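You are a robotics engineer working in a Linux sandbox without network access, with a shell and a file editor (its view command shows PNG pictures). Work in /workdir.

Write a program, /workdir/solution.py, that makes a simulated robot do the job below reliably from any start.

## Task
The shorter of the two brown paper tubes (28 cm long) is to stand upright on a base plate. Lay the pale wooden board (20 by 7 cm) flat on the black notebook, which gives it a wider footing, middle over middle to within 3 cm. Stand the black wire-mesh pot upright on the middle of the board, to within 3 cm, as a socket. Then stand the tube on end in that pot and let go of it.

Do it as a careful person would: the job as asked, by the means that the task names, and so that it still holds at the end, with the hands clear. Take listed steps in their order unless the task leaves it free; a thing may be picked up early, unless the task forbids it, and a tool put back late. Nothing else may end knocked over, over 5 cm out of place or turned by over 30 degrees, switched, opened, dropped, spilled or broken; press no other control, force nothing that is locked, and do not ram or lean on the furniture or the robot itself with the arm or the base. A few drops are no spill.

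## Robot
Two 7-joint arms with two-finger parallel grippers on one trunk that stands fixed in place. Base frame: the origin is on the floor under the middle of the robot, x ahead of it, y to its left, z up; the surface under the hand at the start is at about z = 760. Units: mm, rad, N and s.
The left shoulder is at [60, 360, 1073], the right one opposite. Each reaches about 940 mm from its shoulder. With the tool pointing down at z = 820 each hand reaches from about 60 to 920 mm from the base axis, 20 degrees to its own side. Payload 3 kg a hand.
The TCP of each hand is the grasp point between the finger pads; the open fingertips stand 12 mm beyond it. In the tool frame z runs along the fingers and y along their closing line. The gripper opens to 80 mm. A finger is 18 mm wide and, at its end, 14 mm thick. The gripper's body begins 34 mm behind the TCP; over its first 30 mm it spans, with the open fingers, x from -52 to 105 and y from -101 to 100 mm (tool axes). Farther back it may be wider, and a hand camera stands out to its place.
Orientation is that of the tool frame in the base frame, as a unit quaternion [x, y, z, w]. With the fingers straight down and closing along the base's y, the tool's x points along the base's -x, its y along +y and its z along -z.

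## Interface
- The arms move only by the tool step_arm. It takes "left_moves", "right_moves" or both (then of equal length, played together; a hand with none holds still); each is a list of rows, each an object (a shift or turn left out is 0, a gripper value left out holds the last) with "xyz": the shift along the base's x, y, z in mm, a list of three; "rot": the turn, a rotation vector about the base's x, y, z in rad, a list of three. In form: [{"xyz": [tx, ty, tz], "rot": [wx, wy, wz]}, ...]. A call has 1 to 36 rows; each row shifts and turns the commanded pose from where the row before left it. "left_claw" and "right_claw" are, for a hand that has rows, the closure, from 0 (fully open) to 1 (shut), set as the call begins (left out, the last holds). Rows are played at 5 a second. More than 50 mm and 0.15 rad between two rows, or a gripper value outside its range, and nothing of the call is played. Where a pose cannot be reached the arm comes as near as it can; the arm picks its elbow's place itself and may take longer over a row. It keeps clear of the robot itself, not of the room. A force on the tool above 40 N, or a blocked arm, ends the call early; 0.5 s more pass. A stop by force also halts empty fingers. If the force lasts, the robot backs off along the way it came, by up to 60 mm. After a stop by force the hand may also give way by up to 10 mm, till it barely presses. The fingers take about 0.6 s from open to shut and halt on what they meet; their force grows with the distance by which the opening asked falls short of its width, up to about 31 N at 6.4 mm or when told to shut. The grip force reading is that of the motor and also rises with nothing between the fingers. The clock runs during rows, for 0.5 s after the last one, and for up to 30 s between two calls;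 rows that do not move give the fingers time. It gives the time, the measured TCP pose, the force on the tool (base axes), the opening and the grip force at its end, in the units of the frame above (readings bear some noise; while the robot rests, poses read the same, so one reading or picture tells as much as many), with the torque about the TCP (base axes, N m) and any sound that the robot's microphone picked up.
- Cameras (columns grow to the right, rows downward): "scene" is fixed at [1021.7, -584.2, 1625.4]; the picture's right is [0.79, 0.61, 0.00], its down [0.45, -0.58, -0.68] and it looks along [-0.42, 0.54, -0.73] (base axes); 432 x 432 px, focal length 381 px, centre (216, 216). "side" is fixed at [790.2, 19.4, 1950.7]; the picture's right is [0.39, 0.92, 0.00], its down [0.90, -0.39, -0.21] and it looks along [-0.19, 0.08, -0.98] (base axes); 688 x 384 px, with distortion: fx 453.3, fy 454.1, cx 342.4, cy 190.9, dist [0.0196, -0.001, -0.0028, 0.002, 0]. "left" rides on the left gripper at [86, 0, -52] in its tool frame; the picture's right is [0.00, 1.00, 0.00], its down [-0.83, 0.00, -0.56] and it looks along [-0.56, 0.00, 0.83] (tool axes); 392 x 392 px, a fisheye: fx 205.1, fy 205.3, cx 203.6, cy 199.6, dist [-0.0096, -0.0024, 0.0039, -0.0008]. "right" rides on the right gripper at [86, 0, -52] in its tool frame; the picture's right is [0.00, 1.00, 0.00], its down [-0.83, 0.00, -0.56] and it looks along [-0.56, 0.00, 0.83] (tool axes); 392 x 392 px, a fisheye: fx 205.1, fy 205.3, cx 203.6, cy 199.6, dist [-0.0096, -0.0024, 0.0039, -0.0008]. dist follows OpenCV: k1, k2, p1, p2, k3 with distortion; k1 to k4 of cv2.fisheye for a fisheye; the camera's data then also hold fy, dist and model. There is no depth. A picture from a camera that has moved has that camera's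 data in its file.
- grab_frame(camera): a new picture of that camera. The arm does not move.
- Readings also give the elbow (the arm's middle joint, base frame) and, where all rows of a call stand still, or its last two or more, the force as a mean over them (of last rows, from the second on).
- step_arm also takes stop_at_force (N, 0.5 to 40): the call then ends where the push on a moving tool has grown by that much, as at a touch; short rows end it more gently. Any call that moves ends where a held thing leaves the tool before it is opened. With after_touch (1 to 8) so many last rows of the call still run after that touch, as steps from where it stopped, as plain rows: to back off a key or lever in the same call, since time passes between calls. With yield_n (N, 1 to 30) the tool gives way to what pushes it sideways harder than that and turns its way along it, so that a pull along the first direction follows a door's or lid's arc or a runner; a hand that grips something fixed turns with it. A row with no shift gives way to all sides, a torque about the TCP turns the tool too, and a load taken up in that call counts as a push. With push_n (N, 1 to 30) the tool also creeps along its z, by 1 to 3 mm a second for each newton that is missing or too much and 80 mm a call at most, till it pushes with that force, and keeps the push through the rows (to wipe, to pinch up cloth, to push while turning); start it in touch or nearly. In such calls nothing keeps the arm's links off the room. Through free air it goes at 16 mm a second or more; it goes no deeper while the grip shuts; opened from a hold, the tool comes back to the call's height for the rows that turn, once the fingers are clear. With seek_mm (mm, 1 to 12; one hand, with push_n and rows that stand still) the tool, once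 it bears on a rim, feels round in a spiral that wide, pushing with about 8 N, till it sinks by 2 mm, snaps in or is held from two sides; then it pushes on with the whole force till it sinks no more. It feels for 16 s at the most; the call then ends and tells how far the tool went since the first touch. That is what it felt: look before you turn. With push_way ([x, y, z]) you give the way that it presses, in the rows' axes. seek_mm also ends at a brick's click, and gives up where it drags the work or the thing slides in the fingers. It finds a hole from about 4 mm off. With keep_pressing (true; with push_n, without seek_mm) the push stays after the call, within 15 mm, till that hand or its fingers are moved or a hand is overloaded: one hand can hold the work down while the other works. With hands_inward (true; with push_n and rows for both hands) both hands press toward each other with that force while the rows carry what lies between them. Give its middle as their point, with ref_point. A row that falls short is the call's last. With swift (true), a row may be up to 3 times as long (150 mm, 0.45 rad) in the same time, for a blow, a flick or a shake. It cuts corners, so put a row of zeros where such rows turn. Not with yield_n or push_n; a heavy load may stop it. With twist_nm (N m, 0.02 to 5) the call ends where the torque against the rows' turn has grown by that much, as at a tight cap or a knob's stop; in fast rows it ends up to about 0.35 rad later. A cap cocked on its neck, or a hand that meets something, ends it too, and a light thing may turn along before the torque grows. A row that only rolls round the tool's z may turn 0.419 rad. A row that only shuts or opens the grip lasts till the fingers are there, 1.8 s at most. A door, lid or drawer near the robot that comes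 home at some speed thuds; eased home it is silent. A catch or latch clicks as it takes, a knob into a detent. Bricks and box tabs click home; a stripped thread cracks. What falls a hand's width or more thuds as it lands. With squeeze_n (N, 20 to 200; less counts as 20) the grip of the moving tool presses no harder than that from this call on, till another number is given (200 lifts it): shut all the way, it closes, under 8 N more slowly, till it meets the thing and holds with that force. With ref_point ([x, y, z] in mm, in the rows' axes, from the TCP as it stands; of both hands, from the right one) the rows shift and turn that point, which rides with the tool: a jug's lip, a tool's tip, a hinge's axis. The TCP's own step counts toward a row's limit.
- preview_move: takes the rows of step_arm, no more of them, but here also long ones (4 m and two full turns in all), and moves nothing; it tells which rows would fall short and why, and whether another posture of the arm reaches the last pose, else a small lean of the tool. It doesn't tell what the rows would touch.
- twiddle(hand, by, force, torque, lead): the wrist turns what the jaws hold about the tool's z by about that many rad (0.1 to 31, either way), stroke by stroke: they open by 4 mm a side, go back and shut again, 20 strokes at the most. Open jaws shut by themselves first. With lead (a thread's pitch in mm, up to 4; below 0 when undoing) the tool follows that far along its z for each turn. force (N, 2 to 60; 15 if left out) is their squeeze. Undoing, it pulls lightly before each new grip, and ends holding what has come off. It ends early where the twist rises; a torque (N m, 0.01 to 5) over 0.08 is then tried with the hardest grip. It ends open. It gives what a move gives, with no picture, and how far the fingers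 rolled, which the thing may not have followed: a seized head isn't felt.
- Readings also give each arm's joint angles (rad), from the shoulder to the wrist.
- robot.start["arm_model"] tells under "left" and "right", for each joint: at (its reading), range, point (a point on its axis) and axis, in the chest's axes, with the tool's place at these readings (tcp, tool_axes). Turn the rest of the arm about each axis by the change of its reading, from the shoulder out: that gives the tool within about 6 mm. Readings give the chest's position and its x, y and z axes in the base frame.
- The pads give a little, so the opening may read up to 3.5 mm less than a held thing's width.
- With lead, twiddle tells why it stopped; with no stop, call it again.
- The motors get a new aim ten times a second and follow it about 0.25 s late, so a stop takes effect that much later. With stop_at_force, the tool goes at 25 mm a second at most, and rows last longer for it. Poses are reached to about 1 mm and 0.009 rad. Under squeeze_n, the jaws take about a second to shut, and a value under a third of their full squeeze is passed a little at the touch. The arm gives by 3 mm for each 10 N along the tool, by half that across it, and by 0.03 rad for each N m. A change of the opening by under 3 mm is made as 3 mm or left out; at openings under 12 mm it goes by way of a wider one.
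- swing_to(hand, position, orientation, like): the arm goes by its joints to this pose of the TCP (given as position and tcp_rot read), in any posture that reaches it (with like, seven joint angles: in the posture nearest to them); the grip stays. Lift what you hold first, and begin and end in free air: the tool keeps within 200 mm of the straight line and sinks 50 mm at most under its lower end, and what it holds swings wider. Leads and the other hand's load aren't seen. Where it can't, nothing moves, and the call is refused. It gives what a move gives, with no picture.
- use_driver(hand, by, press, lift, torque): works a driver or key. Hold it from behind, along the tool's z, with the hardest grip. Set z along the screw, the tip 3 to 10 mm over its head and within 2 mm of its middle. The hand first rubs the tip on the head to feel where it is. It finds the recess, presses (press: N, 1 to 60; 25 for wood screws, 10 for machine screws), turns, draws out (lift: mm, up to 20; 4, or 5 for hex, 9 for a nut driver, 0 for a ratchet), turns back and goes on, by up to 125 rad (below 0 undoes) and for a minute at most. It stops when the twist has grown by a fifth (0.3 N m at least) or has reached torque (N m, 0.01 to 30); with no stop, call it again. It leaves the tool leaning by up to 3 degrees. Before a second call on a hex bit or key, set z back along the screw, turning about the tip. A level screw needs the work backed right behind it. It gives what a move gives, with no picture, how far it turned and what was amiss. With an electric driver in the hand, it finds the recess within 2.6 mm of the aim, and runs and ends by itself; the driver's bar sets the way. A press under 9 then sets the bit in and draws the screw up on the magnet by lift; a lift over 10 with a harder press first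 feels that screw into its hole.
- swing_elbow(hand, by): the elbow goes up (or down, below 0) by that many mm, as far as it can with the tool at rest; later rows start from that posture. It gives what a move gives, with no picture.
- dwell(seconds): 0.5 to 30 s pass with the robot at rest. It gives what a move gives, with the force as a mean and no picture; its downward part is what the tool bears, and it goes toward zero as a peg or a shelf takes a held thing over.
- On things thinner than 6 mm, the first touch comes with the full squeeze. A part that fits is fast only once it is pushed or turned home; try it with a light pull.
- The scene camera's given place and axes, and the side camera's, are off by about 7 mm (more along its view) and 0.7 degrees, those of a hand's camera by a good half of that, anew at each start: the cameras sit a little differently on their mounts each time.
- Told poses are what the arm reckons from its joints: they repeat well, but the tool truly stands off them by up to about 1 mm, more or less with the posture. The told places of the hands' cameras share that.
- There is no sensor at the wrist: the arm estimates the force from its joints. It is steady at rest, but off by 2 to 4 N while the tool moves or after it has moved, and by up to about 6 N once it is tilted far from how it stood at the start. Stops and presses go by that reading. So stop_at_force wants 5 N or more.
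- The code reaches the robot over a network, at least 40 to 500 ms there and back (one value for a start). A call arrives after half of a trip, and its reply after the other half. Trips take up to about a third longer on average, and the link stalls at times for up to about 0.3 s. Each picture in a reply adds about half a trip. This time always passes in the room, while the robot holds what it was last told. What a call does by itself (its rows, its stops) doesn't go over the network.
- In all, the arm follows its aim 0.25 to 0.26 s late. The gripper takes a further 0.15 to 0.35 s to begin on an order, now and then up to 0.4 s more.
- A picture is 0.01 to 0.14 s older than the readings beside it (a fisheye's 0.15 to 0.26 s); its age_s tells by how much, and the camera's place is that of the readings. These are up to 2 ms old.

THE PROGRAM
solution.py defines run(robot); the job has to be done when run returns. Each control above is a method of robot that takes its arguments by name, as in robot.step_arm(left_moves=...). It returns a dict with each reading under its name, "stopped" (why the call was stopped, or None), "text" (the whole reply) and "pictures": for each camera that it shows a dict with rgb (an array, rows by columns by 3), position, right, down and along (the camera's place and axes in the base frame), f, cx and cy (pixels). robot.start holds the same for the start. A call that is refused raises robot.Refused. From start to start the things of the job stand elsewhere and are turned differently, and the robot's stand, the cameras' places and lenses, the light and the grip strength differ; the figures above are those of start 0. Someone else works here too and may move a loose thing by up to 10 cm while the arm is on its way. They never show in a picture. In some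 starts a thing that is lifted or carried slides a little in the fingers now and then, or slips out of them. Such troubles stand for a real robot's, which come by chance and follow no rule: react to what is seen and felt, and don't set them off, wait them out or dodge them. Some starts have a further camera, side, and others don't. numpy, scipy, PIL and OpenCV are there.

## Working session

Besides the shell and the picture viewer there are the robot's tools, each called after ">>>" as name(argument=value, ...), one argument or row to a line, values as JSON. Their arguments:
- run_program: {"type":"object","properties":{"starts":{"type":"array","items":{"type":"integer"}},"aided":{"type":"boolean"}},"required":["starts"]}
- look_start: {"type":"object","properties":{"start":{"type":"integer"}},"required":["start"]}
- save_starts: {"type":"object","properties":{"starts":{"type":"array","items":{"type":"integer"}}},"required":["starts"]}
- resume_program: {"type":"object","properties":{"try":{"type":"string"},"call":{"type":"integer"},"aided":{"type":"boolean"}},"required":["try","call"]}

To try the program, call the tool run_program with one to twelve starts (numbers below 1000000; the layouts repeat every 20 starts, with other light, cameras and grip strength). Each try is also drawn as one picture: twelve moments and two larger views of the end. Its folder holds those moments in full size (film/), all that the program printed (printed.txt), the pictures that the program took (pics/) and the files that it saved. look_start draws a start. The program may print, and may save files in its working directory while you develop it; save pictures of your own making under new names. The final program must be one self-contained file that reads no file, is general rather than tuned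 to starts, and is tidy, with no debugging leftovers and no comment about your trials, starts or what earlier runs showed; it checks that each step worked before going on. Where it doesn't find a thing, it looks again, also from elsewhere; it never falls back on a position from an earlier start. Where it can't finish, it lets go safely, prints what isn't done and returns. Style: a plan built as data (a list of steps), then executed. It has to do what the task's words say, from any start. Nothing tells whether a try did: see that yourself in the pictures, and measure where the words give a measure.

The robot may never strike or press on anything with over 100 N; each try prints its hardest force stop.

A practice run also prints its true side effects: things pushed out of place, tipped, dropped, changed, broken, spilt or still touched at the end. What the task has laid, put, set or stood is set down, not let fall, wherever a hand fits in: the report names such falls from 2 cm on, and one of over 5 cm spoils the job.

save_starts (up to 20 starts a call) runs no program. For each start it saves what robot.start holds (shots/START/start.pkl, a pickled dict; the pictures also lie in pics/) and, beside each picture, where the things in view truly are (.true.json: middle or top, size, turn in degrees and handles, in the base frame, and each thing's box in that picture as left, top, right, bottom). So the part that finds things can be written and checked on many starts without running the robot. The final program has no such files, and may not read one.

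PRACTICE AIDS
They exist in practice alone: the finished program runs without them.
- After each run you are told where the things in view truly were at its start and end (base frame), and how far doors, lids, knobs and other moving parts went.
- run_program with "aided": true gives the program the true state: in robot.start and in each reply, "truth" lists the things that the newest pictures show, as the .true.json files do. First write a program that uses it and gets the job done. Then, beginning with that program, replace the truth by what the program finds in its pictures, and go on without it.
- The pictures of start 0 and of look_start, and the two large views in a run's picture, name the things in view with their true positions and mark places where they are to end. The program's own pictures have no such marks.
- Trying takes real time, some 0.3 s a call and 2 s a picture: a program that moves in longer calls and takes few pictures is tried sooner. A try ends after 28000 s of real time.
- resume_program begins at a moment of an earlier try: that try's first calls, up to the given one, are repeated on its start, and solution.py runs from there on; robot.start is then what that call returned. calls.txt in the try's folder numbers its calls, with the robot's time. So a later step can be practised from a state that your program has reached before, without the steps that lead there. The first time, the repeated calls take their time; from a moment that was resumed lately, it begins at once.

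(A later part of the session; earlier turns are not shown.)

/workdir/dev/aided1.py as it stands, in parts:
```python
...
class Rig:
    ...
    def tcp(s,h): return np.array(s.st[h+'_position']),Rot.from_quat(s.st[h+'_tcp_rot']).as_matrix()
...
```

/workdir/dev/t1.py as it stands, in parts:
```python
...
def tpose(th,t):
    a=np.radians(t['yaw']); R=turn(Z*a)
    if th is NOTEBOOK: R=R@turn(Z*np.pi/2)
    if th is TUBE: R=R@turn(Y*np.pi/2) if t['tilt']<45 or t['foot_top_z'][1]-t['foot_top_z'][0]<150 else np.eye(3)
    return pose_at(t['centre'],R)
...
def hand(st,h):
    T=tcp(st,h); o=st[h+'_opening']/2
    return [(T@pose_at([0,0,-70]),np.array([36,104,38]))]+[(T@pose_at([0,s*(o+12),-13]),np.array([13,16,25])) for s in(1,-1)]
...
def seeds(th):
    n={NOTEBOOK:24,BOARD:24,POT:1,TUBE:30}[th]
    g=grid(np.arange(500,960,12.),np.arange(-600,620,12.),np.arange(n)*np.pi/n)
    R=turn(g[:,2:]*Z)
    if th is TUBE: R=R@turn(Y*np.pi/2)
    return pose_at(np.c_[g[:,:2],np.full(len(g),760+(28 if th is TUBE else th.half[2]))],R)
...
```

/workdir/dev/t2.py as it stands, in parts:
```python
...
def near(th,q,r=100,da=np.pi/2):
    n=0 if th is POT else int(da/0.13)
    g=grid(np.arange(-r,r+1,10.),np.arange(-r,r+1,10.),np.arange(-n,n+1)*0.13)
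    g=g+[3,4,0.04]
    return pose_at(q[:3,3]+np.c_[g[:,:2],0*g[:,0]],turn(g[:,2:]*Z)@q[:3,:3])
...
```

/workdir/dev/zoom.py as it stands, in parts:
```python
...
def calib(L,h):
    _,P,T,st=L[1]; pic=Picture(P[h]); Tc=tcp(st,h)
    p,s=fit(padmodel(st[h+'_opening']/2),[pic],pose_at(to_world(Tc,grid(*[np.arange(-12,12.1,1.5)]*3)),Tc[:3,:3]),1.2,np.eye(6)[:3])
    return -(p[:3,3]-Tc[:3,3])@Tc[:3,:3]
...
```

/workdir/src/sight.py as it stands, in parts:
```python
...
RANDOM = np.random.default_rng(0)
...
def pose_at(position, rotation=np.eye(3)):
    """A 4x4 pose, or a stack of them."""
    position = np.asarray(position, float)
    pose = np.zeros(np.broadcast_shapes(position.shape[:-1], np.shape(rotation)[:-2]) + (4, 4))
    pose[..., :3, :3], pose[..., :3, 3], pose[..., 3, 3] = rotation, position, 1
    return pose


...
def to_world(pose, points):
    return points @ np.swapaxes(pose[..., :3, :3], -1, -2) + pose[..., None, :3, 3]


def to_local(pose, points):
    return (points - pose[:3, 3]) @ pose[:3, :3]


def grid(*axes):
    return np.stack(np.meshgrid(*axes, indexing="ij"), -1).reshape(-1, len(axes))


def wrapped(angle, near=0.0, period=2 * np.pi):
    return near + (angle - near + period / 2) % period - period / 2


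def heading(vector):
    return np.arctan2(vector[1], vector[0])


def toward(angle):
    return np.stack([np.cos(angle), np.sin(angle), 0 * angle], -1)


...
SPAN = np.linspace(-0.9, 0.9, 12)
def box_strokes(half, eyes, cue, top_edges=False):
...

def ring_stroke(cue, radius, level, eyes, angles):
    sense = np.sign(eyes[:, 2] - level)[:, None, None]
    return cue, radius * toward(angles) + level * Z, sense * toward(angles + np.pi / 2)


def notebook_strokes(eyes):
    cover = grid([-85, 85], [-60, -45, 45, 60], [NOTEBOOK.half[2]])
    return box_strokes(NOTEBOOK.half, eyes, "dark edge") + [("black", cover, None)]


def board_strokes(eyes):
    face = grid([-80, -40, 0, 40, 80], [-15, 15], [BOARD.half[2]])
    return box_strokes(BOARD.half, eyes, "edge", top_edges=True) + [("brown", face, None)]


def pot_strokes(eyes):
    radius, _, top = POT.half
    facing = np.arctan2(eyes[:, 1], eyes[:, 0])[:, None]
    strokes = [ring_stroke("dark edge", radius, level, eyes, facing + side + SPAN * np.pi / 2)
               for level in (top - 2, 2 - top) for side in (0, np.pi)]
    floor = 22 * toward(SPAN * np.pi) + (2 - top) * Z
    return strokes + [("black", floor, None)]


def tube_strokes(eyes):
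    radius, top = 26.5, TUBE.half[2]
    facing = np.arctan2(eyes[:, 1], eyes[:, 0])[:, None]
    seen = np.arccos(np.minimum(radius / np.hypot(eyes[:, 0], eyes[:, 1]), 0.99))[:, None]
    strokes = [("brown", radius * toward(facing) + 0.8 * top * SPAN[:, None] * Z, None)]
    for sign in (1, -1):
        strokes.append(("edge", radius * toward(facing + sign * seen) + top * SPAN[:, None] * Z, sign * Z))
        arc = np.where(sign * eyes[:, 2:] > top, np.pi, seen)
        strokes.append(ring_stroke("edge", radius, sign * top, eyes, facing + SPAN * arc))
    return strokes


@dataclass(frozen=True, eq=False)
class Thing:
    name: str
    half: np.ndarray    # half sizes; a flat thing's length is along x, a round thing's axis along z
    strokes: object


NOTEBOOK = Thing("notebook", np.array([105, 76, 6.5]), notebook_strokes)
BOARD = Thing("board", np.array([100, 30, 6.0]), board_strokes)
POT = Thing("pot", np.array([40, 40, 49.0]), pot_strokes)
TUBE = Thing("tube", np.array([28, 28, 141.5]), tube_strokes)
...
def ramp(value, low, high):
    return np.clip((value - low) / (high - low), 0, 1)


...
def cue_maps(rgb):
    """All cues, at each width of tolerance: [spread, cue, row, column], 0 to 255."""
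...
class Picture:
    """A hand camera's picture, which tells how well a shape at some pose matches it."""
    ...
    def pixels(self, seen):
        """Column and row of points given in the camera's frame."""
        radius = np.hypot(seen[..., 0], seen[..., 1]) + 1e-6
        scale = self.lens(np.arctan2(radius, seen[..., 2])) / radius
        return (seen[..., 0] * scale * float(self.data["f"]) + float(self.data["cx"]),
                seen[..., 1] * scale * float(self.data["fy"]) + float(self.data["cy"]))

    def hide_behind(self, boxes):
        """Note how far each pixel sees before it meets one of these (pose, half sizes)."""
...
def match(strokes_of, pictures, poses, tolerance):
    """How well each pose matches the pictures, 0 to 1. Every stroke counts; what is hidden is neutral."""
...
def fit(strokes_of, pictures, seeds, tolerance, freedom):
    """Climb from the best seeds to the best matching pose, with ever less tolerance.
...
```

View /workdir/view/a.png

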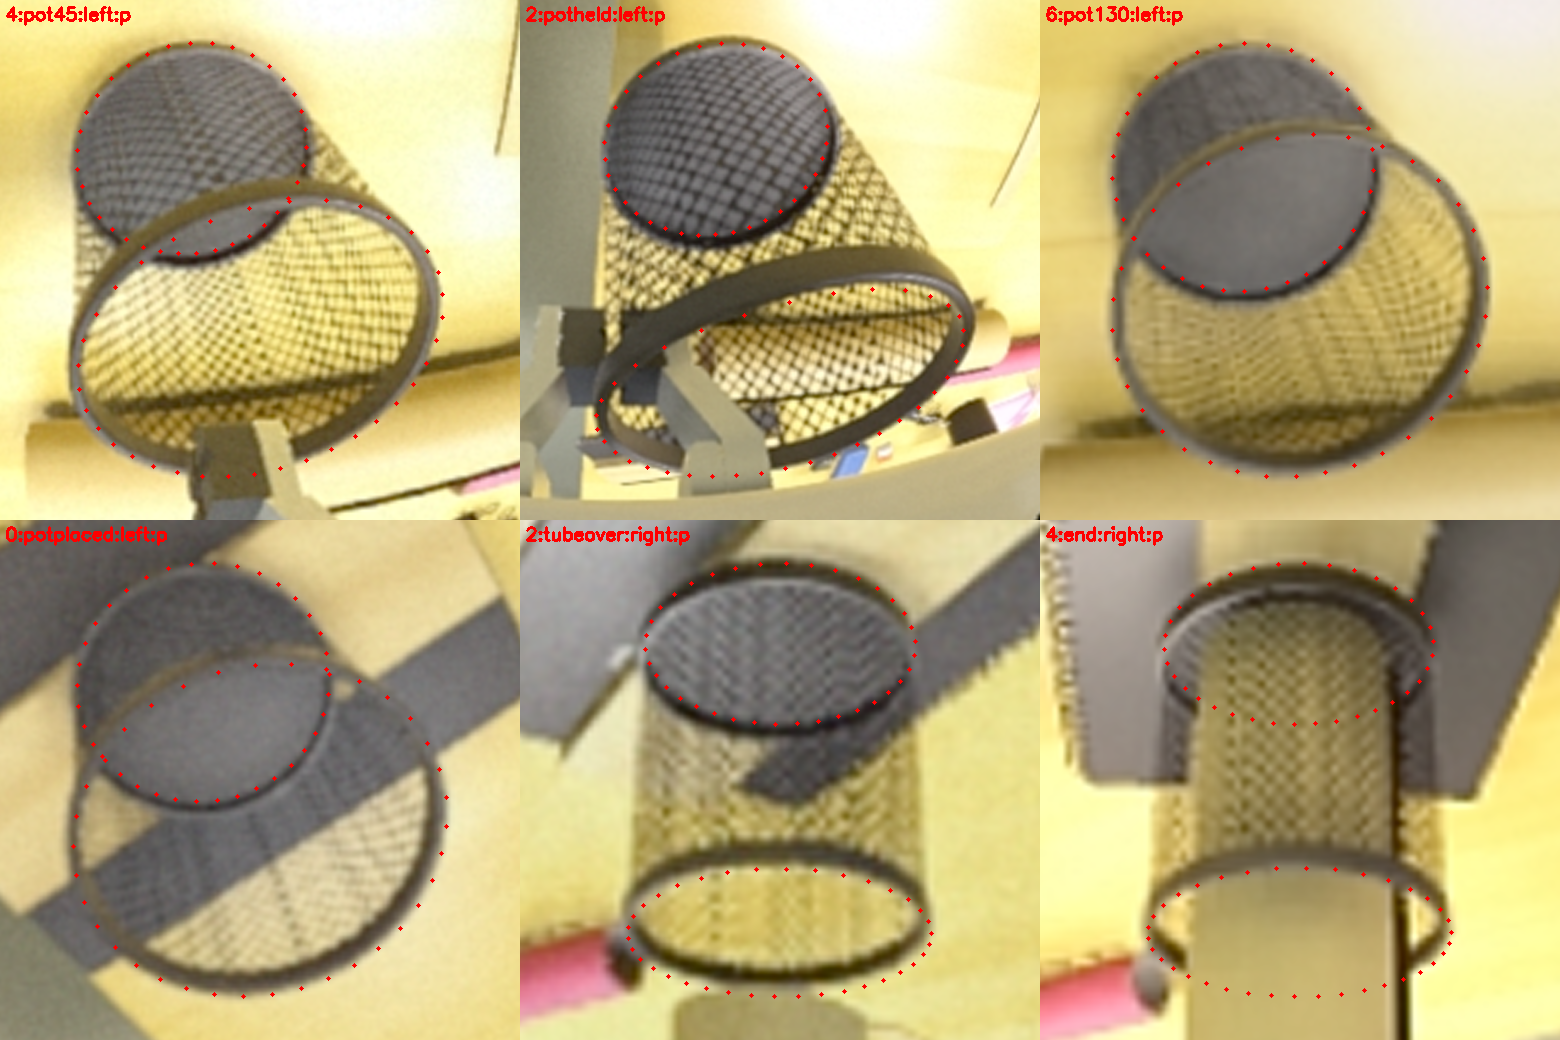

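```bash
cd /workdir && python3 - <<'EOF'
import json,glob,numpy as np
fs=sorted(glob.glob('shots/0/**/*.true.json',recursive=True)); print(fs)
d=json.load(open([f for f in fs if 'scene' in f][0])); d=d if isinstance(d,list) else d.get('things',d)
print(d[0])
for t in d: print(t['name'],t.get('centre'),t.get('size'),t.get('yaw'),t.get('foot_top_z'))
EOF
```

```text
['shots/0/pics/000_left.true.json', 'shots/0/pics/000_right.true.json', 'shots/0/pics/000_scene.true.json', 'shots/0/pics/000_side.true.json']
{'name': 'scrap board', 'centre': [705.0, -344.0, 766.0], 'size': [200.0, 60.0, 12.0], 'yaw': 90.0, 'tilt': 0, 'foot_top_z': [760.0, 772.0], 'box': [133, 305, 209, 385]}
scrap board [705.0, -344.0, 766.0] [200.0, 60.0, 12.0] 90.0 [760.0, 772.0]
notebook [678.0, -135.0, 766.0] [155.0, 210.0, 13.0] -90.0 [760.0, 773.0]
pen pot [728.0, 498.0, 809.0] [80.0, 80.0, 98.0] 172.0 [760.0, 858.0]
short kraft paper roll [693.0, 234.0, 788.0] [283.0, 56.0, 56.0] 172.0 [760.0, 816.0]
stapler arm [885.0, -78.0, 801.0] None None None
```

```bash
cd /workdir && python3 - <<'EOF'
import json,glob,numpy as np,pickle
names={}
for s in range(20):
  for f in glob.glob(f'shots/{s}/pics/*.true.json'):
    d=json.load(open(f)); d=d if isinstance(d,list) else d.get('things',d)
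    for t in d: names.setdefault(t['name'],{})[s]=t
for n in names: print(n,len(names[n]))
for s in range(20): print(s,[ (names[n][s]['centre'][:2],names[n][s].get('yaw')) for n in names if s in names[n]])
EOF
ls runs/008_start0; sed -n 1,5p runs/008_start0/calls.txt | cut -c1-300; grep -h "tube\|turn\|over\|place\|back" runs/008_start*/res.txt | grep " q " | sed 's/F \[[^]]*\]//' | grep "^turn\|^over\|^back\|^watch" | cut -c1-150
```

```text
scrap board 20
notebook 20
pen pot 20
short kraft paper roll 20
stapler arm 9
glue stick cap 6
glue nozzle cap 8
bone folder 6
glue stick 3
stapler 4
white glue bottle 4
spare slat 1
0 [([705.0, -344.0], 90.0), ([678.0, -135.0], -90.0), ([728.0, 498.0], 172.0), ([693.0, 234.0], 172.0), ([885.0, -78.0], None)]
1 [([763.0, -301.0], 90.0), ([705.0, 12.0], -41.0), ([780.0, 360.0], 25.0), ([790.0, 190.0], -180.0)]
2 [([644.0, -365.0], 90.0), ([680.0, -35.0], -66.0), ([604.0, 408.0], -71.0), ([790.0, 190.0], -180.0), ([885.0, -79.0], None), ([935.0, -350.0], -70.0), ([975.0, -230.0], -110.0), ([855.0, -315.0], 96.0), ([935.0, -350.0], -70.0)]
3 [([841.0, -358.0], 90.0), ([782.0, -9.0], 170.0), ([711.0, 455.0], 100.0), ([840.0, 190.0], -180.0), ([935.0, -78.0], None), ([1025.0, -230.0], -110.0)]
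4 [([841.0, -410.0], 90.0), ([716.0, -106.0], 140.0), ([772.0, 280.0], -119.0), ([840.0, 140.0], -180.0)]
5 [([701.0, -333.0], 90.0), ([713.0, -5.0], -176.0), ([677.0, 364.0], 86.0), ([846.0, 340.0], -88.0)]
6 [([670.0, -321.0], 90.0), ([695.0, -68.0], -153.0), ([721.0, 297.0], -62.0), ([790.0, 190.0], -180.0), ([885.0, -79.0], None), ([935.0, -350.0], -70.0), ([975.0, -230.0], -110.0), ([855.0, -315.0], 96.0), ([935.0, -350.0], -70.0), ([885.0, -80.0], 98.0), ([975.0, -230.0], -110.0)]
7 [([595.0, -234.0], 90.0), ([636.0, 65.0], 89.0), ([680.0, 507.0], -57.0), ([740.0, 190.0], -180.0), ([835.0, -79.0], None), ([885.0, -350.0], -70.0), ([925.0, -230.0], -110.0), ([835.0, -80.0], 98.0), ([925.0, -230.0], -110.0), ([805.0, 470.0], 91.0)]
8 [([591.0, -282.0], 90.0), ([723.0, -14.0], -30.0), ([653.0, 476.0], 170.0), ([778.0, 289.0], 17.0), ([885.0, -28.0], None), ([935.0, -300.0], -70.0), ([975.0, -180.0], -110.0), ([855.0, -265.0], 96.0)]
9 [([662.0, -243.0], 90.0), ([723.0, 28.0], -119.0), ([680.0, 361.0], -13.0), ([864.0, 254.0], -6.0)]
10 [([628.0, -359.0], 90.0), ([651.0, -21.0], 104.0), ([713.0, 348.0], -153.0), ([790.0, 140.0], -180.0)]
11 [([659.0, -455.0], 90.0), ([742.0, -102.0], 103.0), ([835.0, 429.0], 140.0), ([833.0, 166.0], 3.0)]
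12 [([692.0, -329.0], 90.0), ([618.0, 16.0], 161.0), ([700.0, 436.0], -125.0), ([740.0, 190.0], -180.0)]
13 [([744.0, -286.0], 90.0), ([731.0, -22.0], -10.0), ([627.0, 453.0], -52.0), ([698.0, 208.0], -3.0), ([885.0, -78.0], None), ([935.0, -350.0], -70.0), ([975.0, -230.0], -110.0), ([855.0, -315.0], 96.0), ([885.0, -80.0], 98.0), ([975.0, -230.0], -110.0)]
14 [([665.0, -320.0], 90.0), ([730.0, -28.0], 111.0), ([747.0, 473.0], -59.0), ([771.0, 167.0], 172.0)]
15 [([727.0, -351.0], 90.0), ([666.0, -95.0], -82.0), ([693.0, 387.0], -119.0), ([741.0, 140.0], -140.0)]
16 [([542.0, -319.0], 90.0), ([623.0, 21.0], 71.0), ([679.0, 378.0], -33.0), ([740.0, 190.0], -180.0)]
17 [([615.0, -298.0], 90.0), ([608.0, -19.0], 59.0), ([646.0, 371.0], 118.0), ([718.0, 232.0], -16.0), ([835.0, -79.0], None), ([925.0, -230.0], -110.0), ([805.0, -315.0], 96.0)]
18 [([688.0, -359.0], 90.0), ([751.0, -93.0], -4.0), ([775.0, 392.0], -156.0), ([840.0, 140.0], -180.0)]
19 [([703.0, -348.0], 90.0), ([639.0, 13.0], -116.0), ([676.0, 423.0], 96.0), ([740.0, 240.0], -180.0), ([835.0, -28.0], None), ([885.0, -300.0], -70.0), ([925.0, -180.0], -110.0), ([805.0, -265.0], 96.0), ([885.0, -300.0], -70.0), ([835.0, -30.0], 98.0), ([925.0, -180.0], -110.0)]
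calls.txt
film
film.png
log.pkl
pics
printed.txt
res.txt
solution.py
1 1.6 s step_arm
2 3.1 s step_arm
3 3.2 s grab_frame
4 3.5 s grab_frame
5 3.7 s grab_frame
turn 84.7 left [677.8, 46.4, 1074.0]  op 45.9 16.9 q [0.106, 0.356, 0.159, 1.969, 1.901, 1.162, 0.74]   {} []
over 89.8 left [676.3, -131.8, 1075.4]  op 45.9 16.1 q [0.321, 0.559, 0.281, 1.656, 2.056, 0.857, 0.693]   {} []
back 103.0 left [654.5, -44.0, 955.1]  op 79.7 0.1 q [0.202, 0.611, 0.232, 1.892, 2.07, 1.101, 0.48]   {} []
turn 74.7 left [681.9, 145.7, 1074.0]  op 45.8 16.0 q [-0.051, 0.325, 0.12, 2.019, 1.768, 1.316, 0.773]   {} []
over 79.8 left [681.2, -31.1, 1074.6]  op 45.8 15.6 q [0.192, 0.433, 0.223, 1.854, 1.986, 1.03, 0.714]   {} []
back 91.3 left [658.5, 58.5, 955.3]  op 80.1 0.1 q [0.058, 0.545, 0.18, 2.009, 1.927, 1.246, 0.51]   {} []
turn 120.2 left [807.3, 187.5, 976.5]  op 45.3 18.7 q [0.265, 0.803, -0.024, 1.114, -0.094, 1.204, -0.309]   {} []
over 130.0 left [779.6, -6.9, 1073.6]  op 45.3 19.1 q [0.944, 0.63, -0.503, 1.58, -2.19, 0.641, -0.511]   {} []
back 142.4 left [689.3, -8.3, 957.2]  op 80.0 0.1 q [1.068, 0.628, -0.45, 1.901, -2.257, 0.923, -0.302]   {} []
turn 86.5 left [796.0, 130.1, 972.3]  op 45.8 17.5 q [0.325, 0.799, -0.005, 1.138, -0.089, 1.154, -0.164]   {} []
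over 96.5 left [711.6, -105.0, 1075.8]  op 45.8 17.4 q [1.073, 0.616, -0.431, 1.597, -2.012, 0.773, -0.668]   {} []
back 110.6 left [624.1, -107.1, 955.6]  op 79.7 0.0 q [1.218, 0.667, -0.407, 1.836, -2.026, 0.997, -0.459]   {} []
turn 87.9 left [816.1, 260.4, 964.4]  op 0.0 19.7 q [-0.496, 1.492, 1.71, 1.045, -1.571, 1.728, -3.643]   {} []
over 96.3 left [707.8, -5.3, 1075.0]  op 0.0 19.9 q [-0.494, 1.082, 1.377, 1.981, -2.817, 1.382, -1.21]   {} []
back 108.1 left [605.5, -46.8, 1073.8]  op 79.9 0.1 q [-0.332, 0.681, 1.276, 2.157, -2.482, 1.47, -0.944]   {} []
turn 91.7 left [695.6, 110.3, 1074.2]  op 46.0 15.9 q [-0.04, 0.367, 0.187, 1.957, 1.799, 1.232, 0.77]   {} []
over 97.1 left [694.8, -65.8, 1074.8]  op 46.0 15.7 q [0.204, 0.513, 0.278, 1.735, 1.976, 0.955, 0.726]   {} []
back 110.9 left [671.9, 23.5, 956.8]  op 80.0 0.0 q [0.065, 0.595, 0.244, 1.923, 1.941, 1.169, 0.522]   {} []
```

```bash
cd /workdir && python3 - <<'EOF'
import pickle,sys,cv2,numpy as np
sys.path.insert(0,'dev')
ims=[]
for s in (1,3,7,9,12,15):
    P=pickle.load(open(f'shots/{s}/start.pkl','rb'))['pictures']
    ims.append(cv2.resize(P['scene']['rgb'][60:400,20:432,::-1],None,fx=1.27,fy=1.27,interpolation=cv2.INTER_CUBIC))
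cv2.imwrite('view/a.png',np.vstack([np.hstack(ims[:3]),np.hstack(ims[3:])]))
EOF
```

```text
(no output)
```

View /workdir/view/a.png

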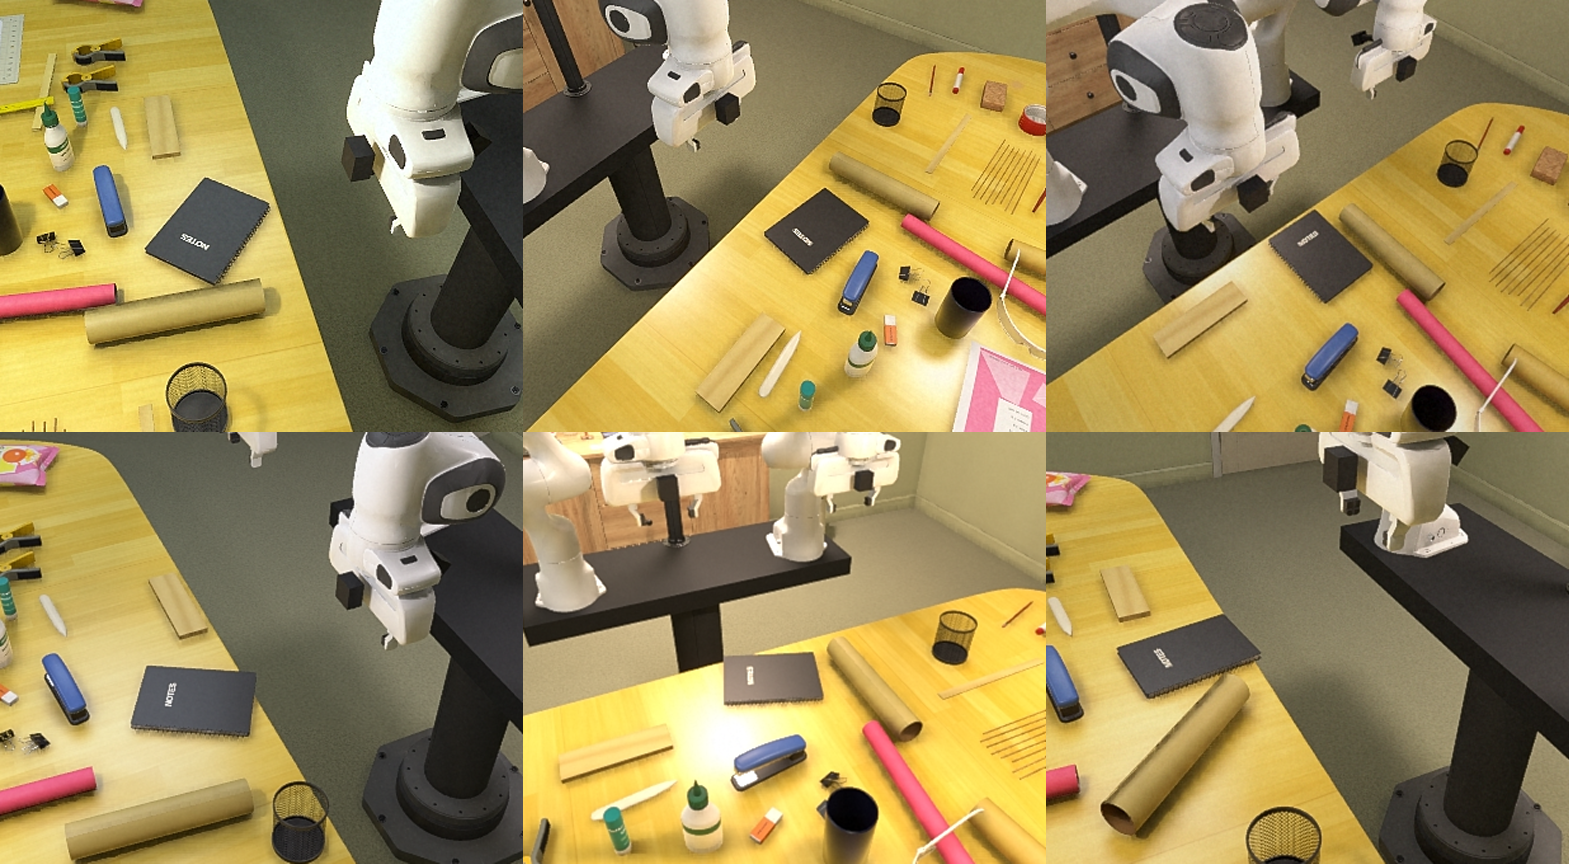

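```bash
cd /workdir && cat > dev/prof.py <<'EOF'
import sys; sys.path.insert(0,'dev')
from zoom import *
from scipy.ndimage import map_coordinates
rows=[]
for d in '023456':
    L=pickle.load(open('runs/008_start'+d+'/log.pkl','rb')); sh={h:calib(L,h) for h in('left','right')}
    row=[]
    for tag,h in (('tube170','left'),('tube70','left'),('tubeheld','left'),('tubeover','right')):
        _,P,T,st=[e for e in L if e[0]==tag][0]
        pic=Picture(P[h],tcp(st,h)[:3,:3]@sh[h]); t=T[NM[TUBE]]
        q=tpose(TUBE,t) if tag!='tubeover' else pose_at(t['centre'])
        if tag=='tubeheld':
            Tc=tcp(st,h); print(d,'held',np.round(to_local(Tc,q[:3,3]),1),np.round(np.degrees(wrapped(heading(q[:3,2])-heading(Tc[:3,0]),0,np.pi)),1),t['tilt'],t['foot_top_z'],end=' ')
        if tag=='tubeover':
            Tc=tcp(st,'left'); print('over',np.round(to_local(Tc,q[:3,3]),1),t['tilt'],t['foot_top_z'],t['size'])
        eye=to_local(q,pic.eye); f=heading(eye); D=np.hypot(*eye[:2])
        r=np.arange(-40,40,0.25); z=np.arange(-160,160,1.)
        a=f+np.arccos(np.clip(r/D,-1,1)); pts=(r[:,None]*toward(a))[None]+z[:,None,None]*Z
        u,v=pic.pixels((to_world(q,pts.reshape(-1,3))-pic.eye)@pic.axes.T)
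        im=cv2.remap(P[h]['rgb'][...,::-1].copy(),u.reshape(len(z),-1).astype(np.float32),v.reshape(len(z),-1).astype(np.float32),cv2.INTER_CUBIC)
        for x in(-28,-24,24,28): im[::6,int((x+40)*4)]=(0,0,255)
        for y in(-141.5,141.5): im[int(y+160),::6]=(0,0,255)
        row.append(cv2.resize(im,(260,320),interpolation=cv2.INTER_AREA))
    rows.append(np.vstack(row))
cv2.imwrite('view/a.png',np.hstack(rows))
EOF
python3 dev/prof.py
```

```text
0 held [-25.9   0.9   2.7] 0.1 0 [920.0, 977.0] over [-24.4  -0.8   3.5] 90 [909.0, 1193.0] [283.0, 56.0, 56.0]
2 held [-25.4   0.7   3. ] 0.2 0 [921.0, 977.0] over [-24.6   0.3   4. ] 90 [908.0, 1192.0] [283.0, 56.0, 56.0]
3 held [-25.6   1.    3.1] -0.1 0 [920.0, 977.0] over [-26.6  -0.9   3.4] 90 [905.0, 1189.0] [283.0, 56.0, 56.0]
4 held [-24.4   0.3   4.3] 0.2 0 [919.0, 976.0] over [-24.8  -0.1   4.4] 90 [909.0, 1192.0] [283.0, 56.0, 56.0]
5 held [-55.8 -64.8 176.1] -27.3 0 [760.0, 816.0] over [-286.4 -345.7  138.4] 0 [760.0, 816.0] [283.0, 56.0, 56.0]
6 held [-26.6  -0.2   4.3] -0.2 1 [916.0, 979.0] over [-25.8  -1.    4.6] 92 [907.0, 1192.0] [283.0, 56.0, 56.0]
```

View /workdir/view/a.png

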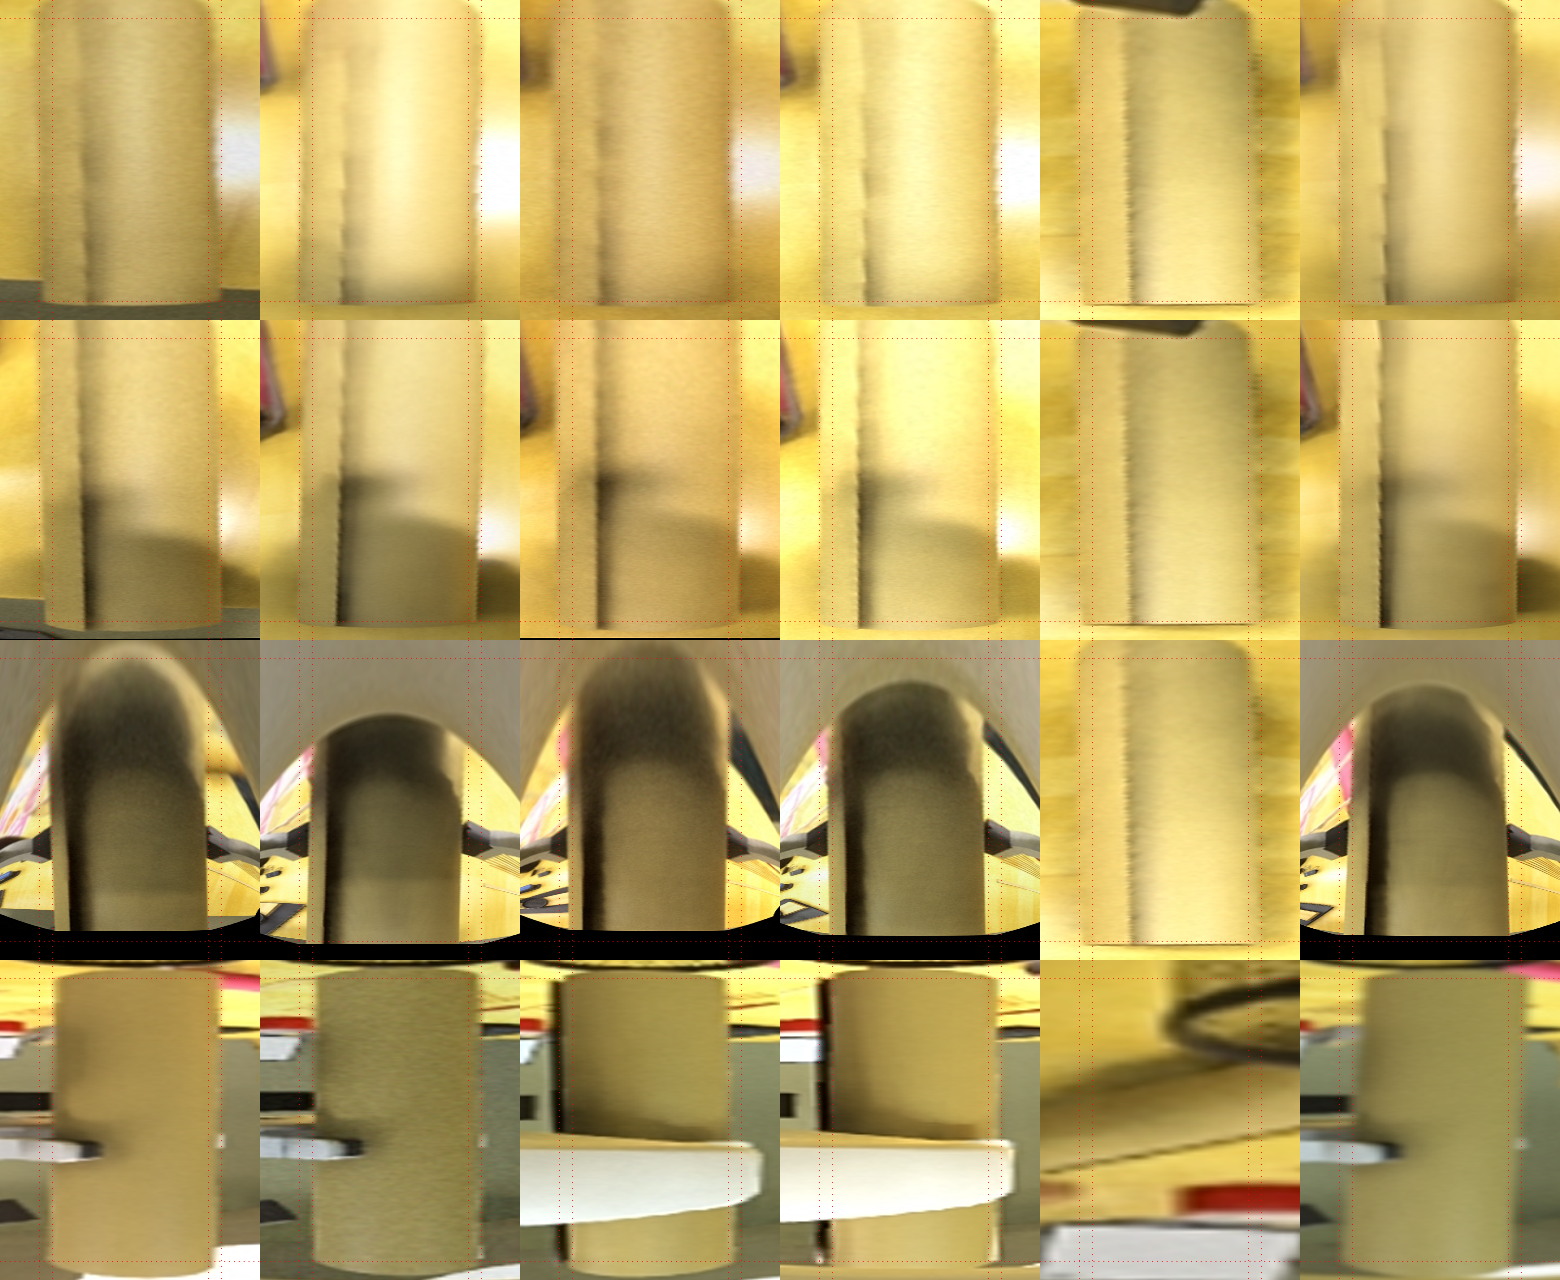

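```bash
cd /workdir && python3 - <<'EOF'
s=open('src/sight.py').read()
a=s.index('def ring_stroke'); b=s.index('@dataclass(frozen=True, eq=False)')
s=s[:a]+'''def notebook_strokes(eyes):
    cover = grid([-85, 85], [-60, -45, 45, 60], [NOTEBOOK.half[2]])
    return box_strokes(NOTEBOOK.half, eyes, "dark edge") + [("black", cover, None)]


def board_strokes(eyes):
    face = grid([-80, -40, 0, 40, 80], [-15, 15], [BOARD.half[2]])
    return box_strokes(BOARD.half, eyes, "edge", top_edges=True) + [("brown", face, None)]


def band_strokes(radius, level, eyes, outside):
    """The near and far halves of the outline of one of the pot's solid bands, or of its opening."""
    facing = np.arctan2(eyes[:, 1], eyes[:, 0])[:, None]
    sense = outside * np.sign(eyes[:, 2] - level)[:, None, None]
    strokes = []
    for side in (0, np.pi):
        angles = facing + side + SPAN * np.pi / 2
        out = toward(angles)
        beyond = np.sign(radius - (out * eyes[:, None]).sum(-1, keepdims=True))
        strokes.append(("dark edge", radius * out + (level + PAR['band'] * sense * beyond) * Z, sense * toward(angles + np.pi / 2)))
    return strokes


def pot_strokes(eyes):
    floor = 22 * toward(SPAN * np.pi) - 47 * Z
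    return (band_strokes(PAR['ro'], PAR['top'], eyes, 1) + band_strokes(PAR['ri'], PAR['top'], eyes, -1)
            + band_strokes(PAR['rb'], PAR['bot'], eyes, 1) + [("black", floor, None)])


def tube_strokes(eyes):
    radius, end = 26, TUBE.half[2]
    facing = np.arctan2(eyes[:, 1], eyes[:, 0])[:, None]
    seen = np.arccos(np.minimum(radius / np.hypot(eyes[:, 0], eyes[:, 1]), 0.99))[:, None]
    strokes = [("brown", radius * toward(facing) + 0.8 * end * SPAN[:, None] * Z, None)]
    for sign in (1, -1):
        strokes.append(("edge", radius * toward(facing + sign * seen) + end * SPAN[:, None] * Z, sign * Z))
        from_beyond = sign * eyes[:, 2:] > end
        angles = facing + SPAN * np.where(from_beyond, np.pi, seen)
        sense = sign * np.where(from_beyond, 1, -1)[..., None]
        strokes.append(("edge", radius * toward(angles) + sign * end * Z, sense * toward(angles + np.pi / 2)))
    return strokes


def pad_strokes(opening):
    """The outlines of the two black finger pads, in the tool frame."""
    strokes = []
    for side in (1, -1):
        corners = (PAD_CORNERS + opening / 2 * Y) * [1, side, 1]
        for a, b in zip(corners, corners[1:]):
            strokes.append(("dark edge", (a + b) / 2 + 0.45 * SPAN[:, None] * (b - a), side * unit(a - b)))
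    return strokes


PAD_CORNERS = np.array([[8.7, 2, 9.3], [8.7, 9.4, 9.3], [8.7, 9.4, -4.8], [-8.7, 9.4, -4.8], [-8.7, 2, -4.8]])
PAR = dict(band=3., ro=39.7, ri=37.3, rb=39.7, top=43.5, bot=-46.)


'''+s[b:]
s=s.replace('''def heading(vector):''','''def unit(vector):
    return vector / np.linalg.norm(vector)


def heading(vector):''')
open('src/sight.py','w').write(s)
EOF
cat > dev/potfit.py <<'EOF'
import sys; sys.path.insert(0,'dev')
from zoom import *
import sight
items=[]
for d in '023456':
    L=pickle.load(open('runs/008_start'+d+'/log.pkl','rb')); sh={h:calib(L,h) for h in('left','right')}
    for tag,h in (('pot130','left'),('pot45','left'),('potheld','left'),('potplaced','left'),('tubeover','right')):
        _,P,T,st=[e for e in L if e[0]==tag][0]
        if d in '35' and tag in('pot45','potheld'): continue
        pic=Picture(P[h],tcp(st,h)[:3,:3]@sh[h]); pic.hide_behind(hand(st,h)); pic.maps=pic.maps[:3].copy()
        items.append((d,tag,pic,tpose(POT,T[NM[POT]])))
K=list(PAR); mu=np.array([PAR[k] for k in K])
for rnd in range(3):
    PAR.update(zip(K,mu)); ps=[]
    for d,tag,pic,q in items:
        pic.maps=cue_maps(pic.data['rgb'])
        p,s=fit(POT.strokes,[pic],near(POT,q,5),4,FLAT[:2]); ps.append(p); pic.maps=pic.maps[:3].copy()
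        if rnd==2: print(d,tag,np.round(p[:2,3]-q[:2,3],1),'%.2f'%s)
    sd=np.ones(6)*0.8
    for it in range(5):
        D=mu+RANDOM.normal(size=(40,6))*sd; S=[]
        for v in D:
            PAR.update(zip(K,v)); S.append(np.mean([match(POT.strokes,[pic],p[None],0.3)[0] for (_,_,pic,_),p in zip(items,ps)]))
        top=D[np.argsort(S)[-8:]]; mu=top.mean(0); sd=.5*sd+.5*top.std(0)
    print(dict(zip(K,np.round(mu,1).tolist())),max(S))
EOF
time python3 dev/potfit.py
```

```text
{'band': 2.9, 'ro': 39.9, 'ri': 38.3, 'rb': 40.3, 'top': 43.6, 'bot': -46.1} 0.4969286938303571
{'band': 2.8, 'ro': 40.3, 'ri': 38.4, 'rb': 40.4, 'top': 43.9, 'bot': -46.0} 0.5583303726136918
0 pot130 [-0.1 -0.5] 0.82
0 pot45 [-0.3  0.6] 0.83
0 potheld [1.1 0.6] 0.81
0 potplaced [-1.2  0.1] 0.64
0 tubeover [1.2 2. ] 0.79
2 pot130 [0.7 1.4] 0.81
2 pot45 [-0.1  0.5] 0.83
2 potheld [1.9 1.4] 0.79
2 potplaced [-0.1  2. ] 0.67
2 tubeover [ 0.2 -1.3] 0.78
3 pot130 [ 2.5 -0.7] 0.80
3 potplaced [0.  1.4] 0.58
3 tubeover [2.2 3.3] 0.70
4 pot130 [-1.1 -0. ] 0.77
4 pot45 [-1.1 -0.1] 0.78
4 potheld [ 1.7 -1.5] 0.74
4 potplaced [-1.4  0.6] 0.70
4 tubeover [1.9 0.8] 0.78
5 pot130 [1.8 1. ] 0.84
5 potplaced [ 2.  -0.9] 0.61
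5 tubeover [ 0.3 -1. ] 0.68
6 pot130 [ 0.3 -0.3] 0.76
6 pot45 [-0. -0.] 0.79
6 potheld [ 1.1 -0.5] 0.79
6 potplaced [ 0.3 -1.2] 0.69
6 tubeover [2.7 3.1] 0.72
{'band': 2.9, 'ro': 40.3, 'ri': 38.7, 'rb': 40.5, 'top': 43.9, 'bot': -45.8} 0.5584509042702042
real	0m32.211s
user	0m30.206s
sys	0m2.204s
```

```bash
cd /workdir && python3 - <<'EOF'
s=open('src/sight.py').read()
s=s.replace("PAR['band']","3").replace("PAR['ro'], PAR['top']","40.3, 44").replace("PAR['ri'], PAR['top']","38.5, 44").replace("PAR['rb'], PAR['bot']","40.3, -46")
s=s.replace("PAR = dict(band=3., ro=39.7, ri=37.3, rb=39.7, top=43.5, bot=-46.)\n","")
open('src/sight.py','w').write(s)
EOF
cat > dev/harn.py <<'EOF'
import sys,os; sys.path.insert(0,'dev')
from zoom import *
import sight
from multiprocessing import Pool
CASES={('survey','right'):(NOTEBOOK,BOARD),('survey','left'):(POT,TUBE,NOTEBOOK),('board150','right'):(BOARD,),('board60','right'):(BOARD,),('boardplaced','right'):(BOARD,NOTEBOOK),
('pot130','left'):(POT,),('pot45','left'):(POT,),('potplaced','left'):(POT,BOARD,NOTEBOOK),('tube170','left'):(TUBE,),('tube70','left'):(TUBE,),('end','right'):(POT,TUBE)}
def one(d):
    L=pickle.load(open(glob.glob('runs/00[38]_start'+d)[0]+'/log.pkl','rb')); sh={h:calib(L,h) for h in('left','right')}; out=[]
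    for (tag,h),ths in CASES.items():
        es=[e for e in L if e[0]==tag and h in e[1]]
        if not es or (d=='5' and tag=='end'): continue
        _,P,T,st=es[0]; pic=Picture(P[h],tcp(st,h)[:3,:3]@sh[h]); Q={th:tpose(th,T[NM[th]]) for th in NM}
        for th in ths:
            if d=='3' and tag in('board60','pot45'): continue
            pic.hide_behind(hand(st,'left')+hand(st,'right')+[(Q[o],o.half) for o in Q if o is not th]); q=Q[th]
            p,s=fit(th.strokes,[pic],near(th,q,5,0.01),4,FLAT)
            S=seeds(th); S=S[np.linalg.norm(S[:,:2,3]-q[:2,3],axis=1)>60]
            p2,s2=fit(th.strokes,[pic],S,9,FLAT)
            if np.linalg.norm(p2[:2,3]-q[:2,3])<12: s2=0
            out.append((tag,h,th.name,d,s,s2,np.linalg.norm(p[:2,3]-q[:2,3])))
    return out
if __name__=='__main__':
    cv2.setNumThreads(1)
    R=sum(Pool(2).map(one,'023456'),[]); G={}
    for r in R: G.setdefault(r[:3],[]).append(r[3:])
    for k,v in G.items(): print('%-28s'%' '.join(k),' '.join('%.2f/%.2f/%.0f'%x[1:] for x in v),' gap %.2f'%min(x[1]-x[2] for x in v))
EOF
time OMP_NUM_THREADS=1 OPENBLAS_NUM_THREADS=1 python3 dev/harn.py
```

```text
survey right notebook        0.89/0.49/3 0.85/0.50/5 0.86/0.45/4 0.84/0.43/4 0.84/0.43/6 0.87/0.46/3  gap 0.35
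survey right board           0.89/0.64/2 0.85/0.58/4 0.88/0.66/1 0.86/0.62/4 0.89/0.59/3 0.84/0.52/2  gap 0.22
survey left pot              0.77/0.43/2 0.76/0.44/1 0.78/0.41/3 0.79/0.41/1 0.81/0.42/2 0.79/0.42/2  gap 0.32
survey left tube             0.71/0.48/3 0.72/0.52/1 0.67/0.57/7 0.72/0.60/3 0.67/0.56/4 0.73/0.52/4  gap 0.10
survey left notebook         0.85/0.56/9 0.80/0.47/2 0.82/0.51/5 0.63/0.44/13 0.76/0.43/8 0.78/0.44/2  gap 0.19
board150 right board         0.89/0.59/1 0.91/0.49/1 0.85/0.55/1 0.83/0.55/1 0.88/0.61/1 0.88/0.52/0  gap 0.27
board60 right board          0.86/0.52/1 0.86/0.57/0 0.86/0.50/1 0.85/0.65/0 0.84/0.60/0  gap 0.20
boardplaced right board      0.92/0.57/3 0.82/0.57/2 0.93/0.60/0 0.79/0.57/1 0.94/0.57/2 0.90/0.54/1  gap 0.22
boardplaced right notebook   0.65/0.45/1 0.70/0.46/2 0.69/0.53/1 0.72/0.49/1 0.79/0.51/0 0.77/0.52/1  gap 0.16
pot130 left pot              0.81/0.40/0 0.81/0.42/2 0.80/0.41/2 0.76/0.40/1 0.84/0.41/2 0.76/0.43/0  gap 0.33
pot45 left pot               0.84/0.42/1 0.83/0.43/1 0.77/0.41/1 0.82/0.34/15 0.80/0.45/0  gap 0.34
potplaced left pot           0.63/0.42/1 0.66/0.43/2 0.54/0.42/2 0.67/0.43/1 0.59/0.42/2 0.68/0.43/1  gap 0.12
potplaced left board         0.76/0.54/2 0.71/0.51/2 0.67/0.52/4 0.64/0.55/4 0.67/0.52/6 0.66/0.52/1  gap 0.10
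potplaced left notebook      0.60/0.49/4 0.69/0.52/4 0.61/0.48/1 0.67/0.44/2 0.71/0.39/2 0.75/0.51/1  gap 0.11
tube170 left tube            0.72/0.59/1 0.67/0.54/1 0.58/0.48/2 0.68/0.49/1 0.64/0.54/2 0.71/0.50/1  gap 0.10
tube70 left tube             0.71/0.62/1 0.66/0.56/0 0.52/0.58/1 0.61/0.60/2 0.64/0.56/2 0.68/0.61/1  gap -0.05
end right pot                0.53/0.45/1 0.49/0.44/2 0.45/0.41/3 0.52/0.39/1 0.50/0.44/4  gap 0.04
end right tube               0.71/0.52/1 0.71/0.52/2 0.78/0.55/9 0.75/0.53/9 0.72/0.48/6  gap 0.19
real	0m38.636s
user	1m10.272s
sys	0m2.142s
```

```bash
cd /workdir && cat > dev/chroma.py <<'EOF'
import sys,os; sys.path.insert(0,'dev')
from zoom import *
rows=[]
for d in '0234':
    L=pickle.load(open('runs/008_start'+d+'/log.pkl','rb')); row=[]
    for tag,h in (('survey','left'),('survey','right'),('tube70','left'),('end','right')):
        _,P,T,st=[e for e in L if e[0]==tag][0]
        r,g,b=np.log(cv2.GaussianBlur(P[h]['rgb'].astype(np.float32),(0,0),0.9)+15).transpose(2,0,1)
        pale=b-g
        row.append(cv2.applyColorMap((ramp(pale,-1.1,0.1)*255).astype(np.uint8),cv2.COLORMAP_TURBO))
    rows.append(np.hstack(row))
cv2.imwrite('view/a.png',np.vstack(rows))
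EOF
python3 dev/chroma.py
```

```text
(no output)
```

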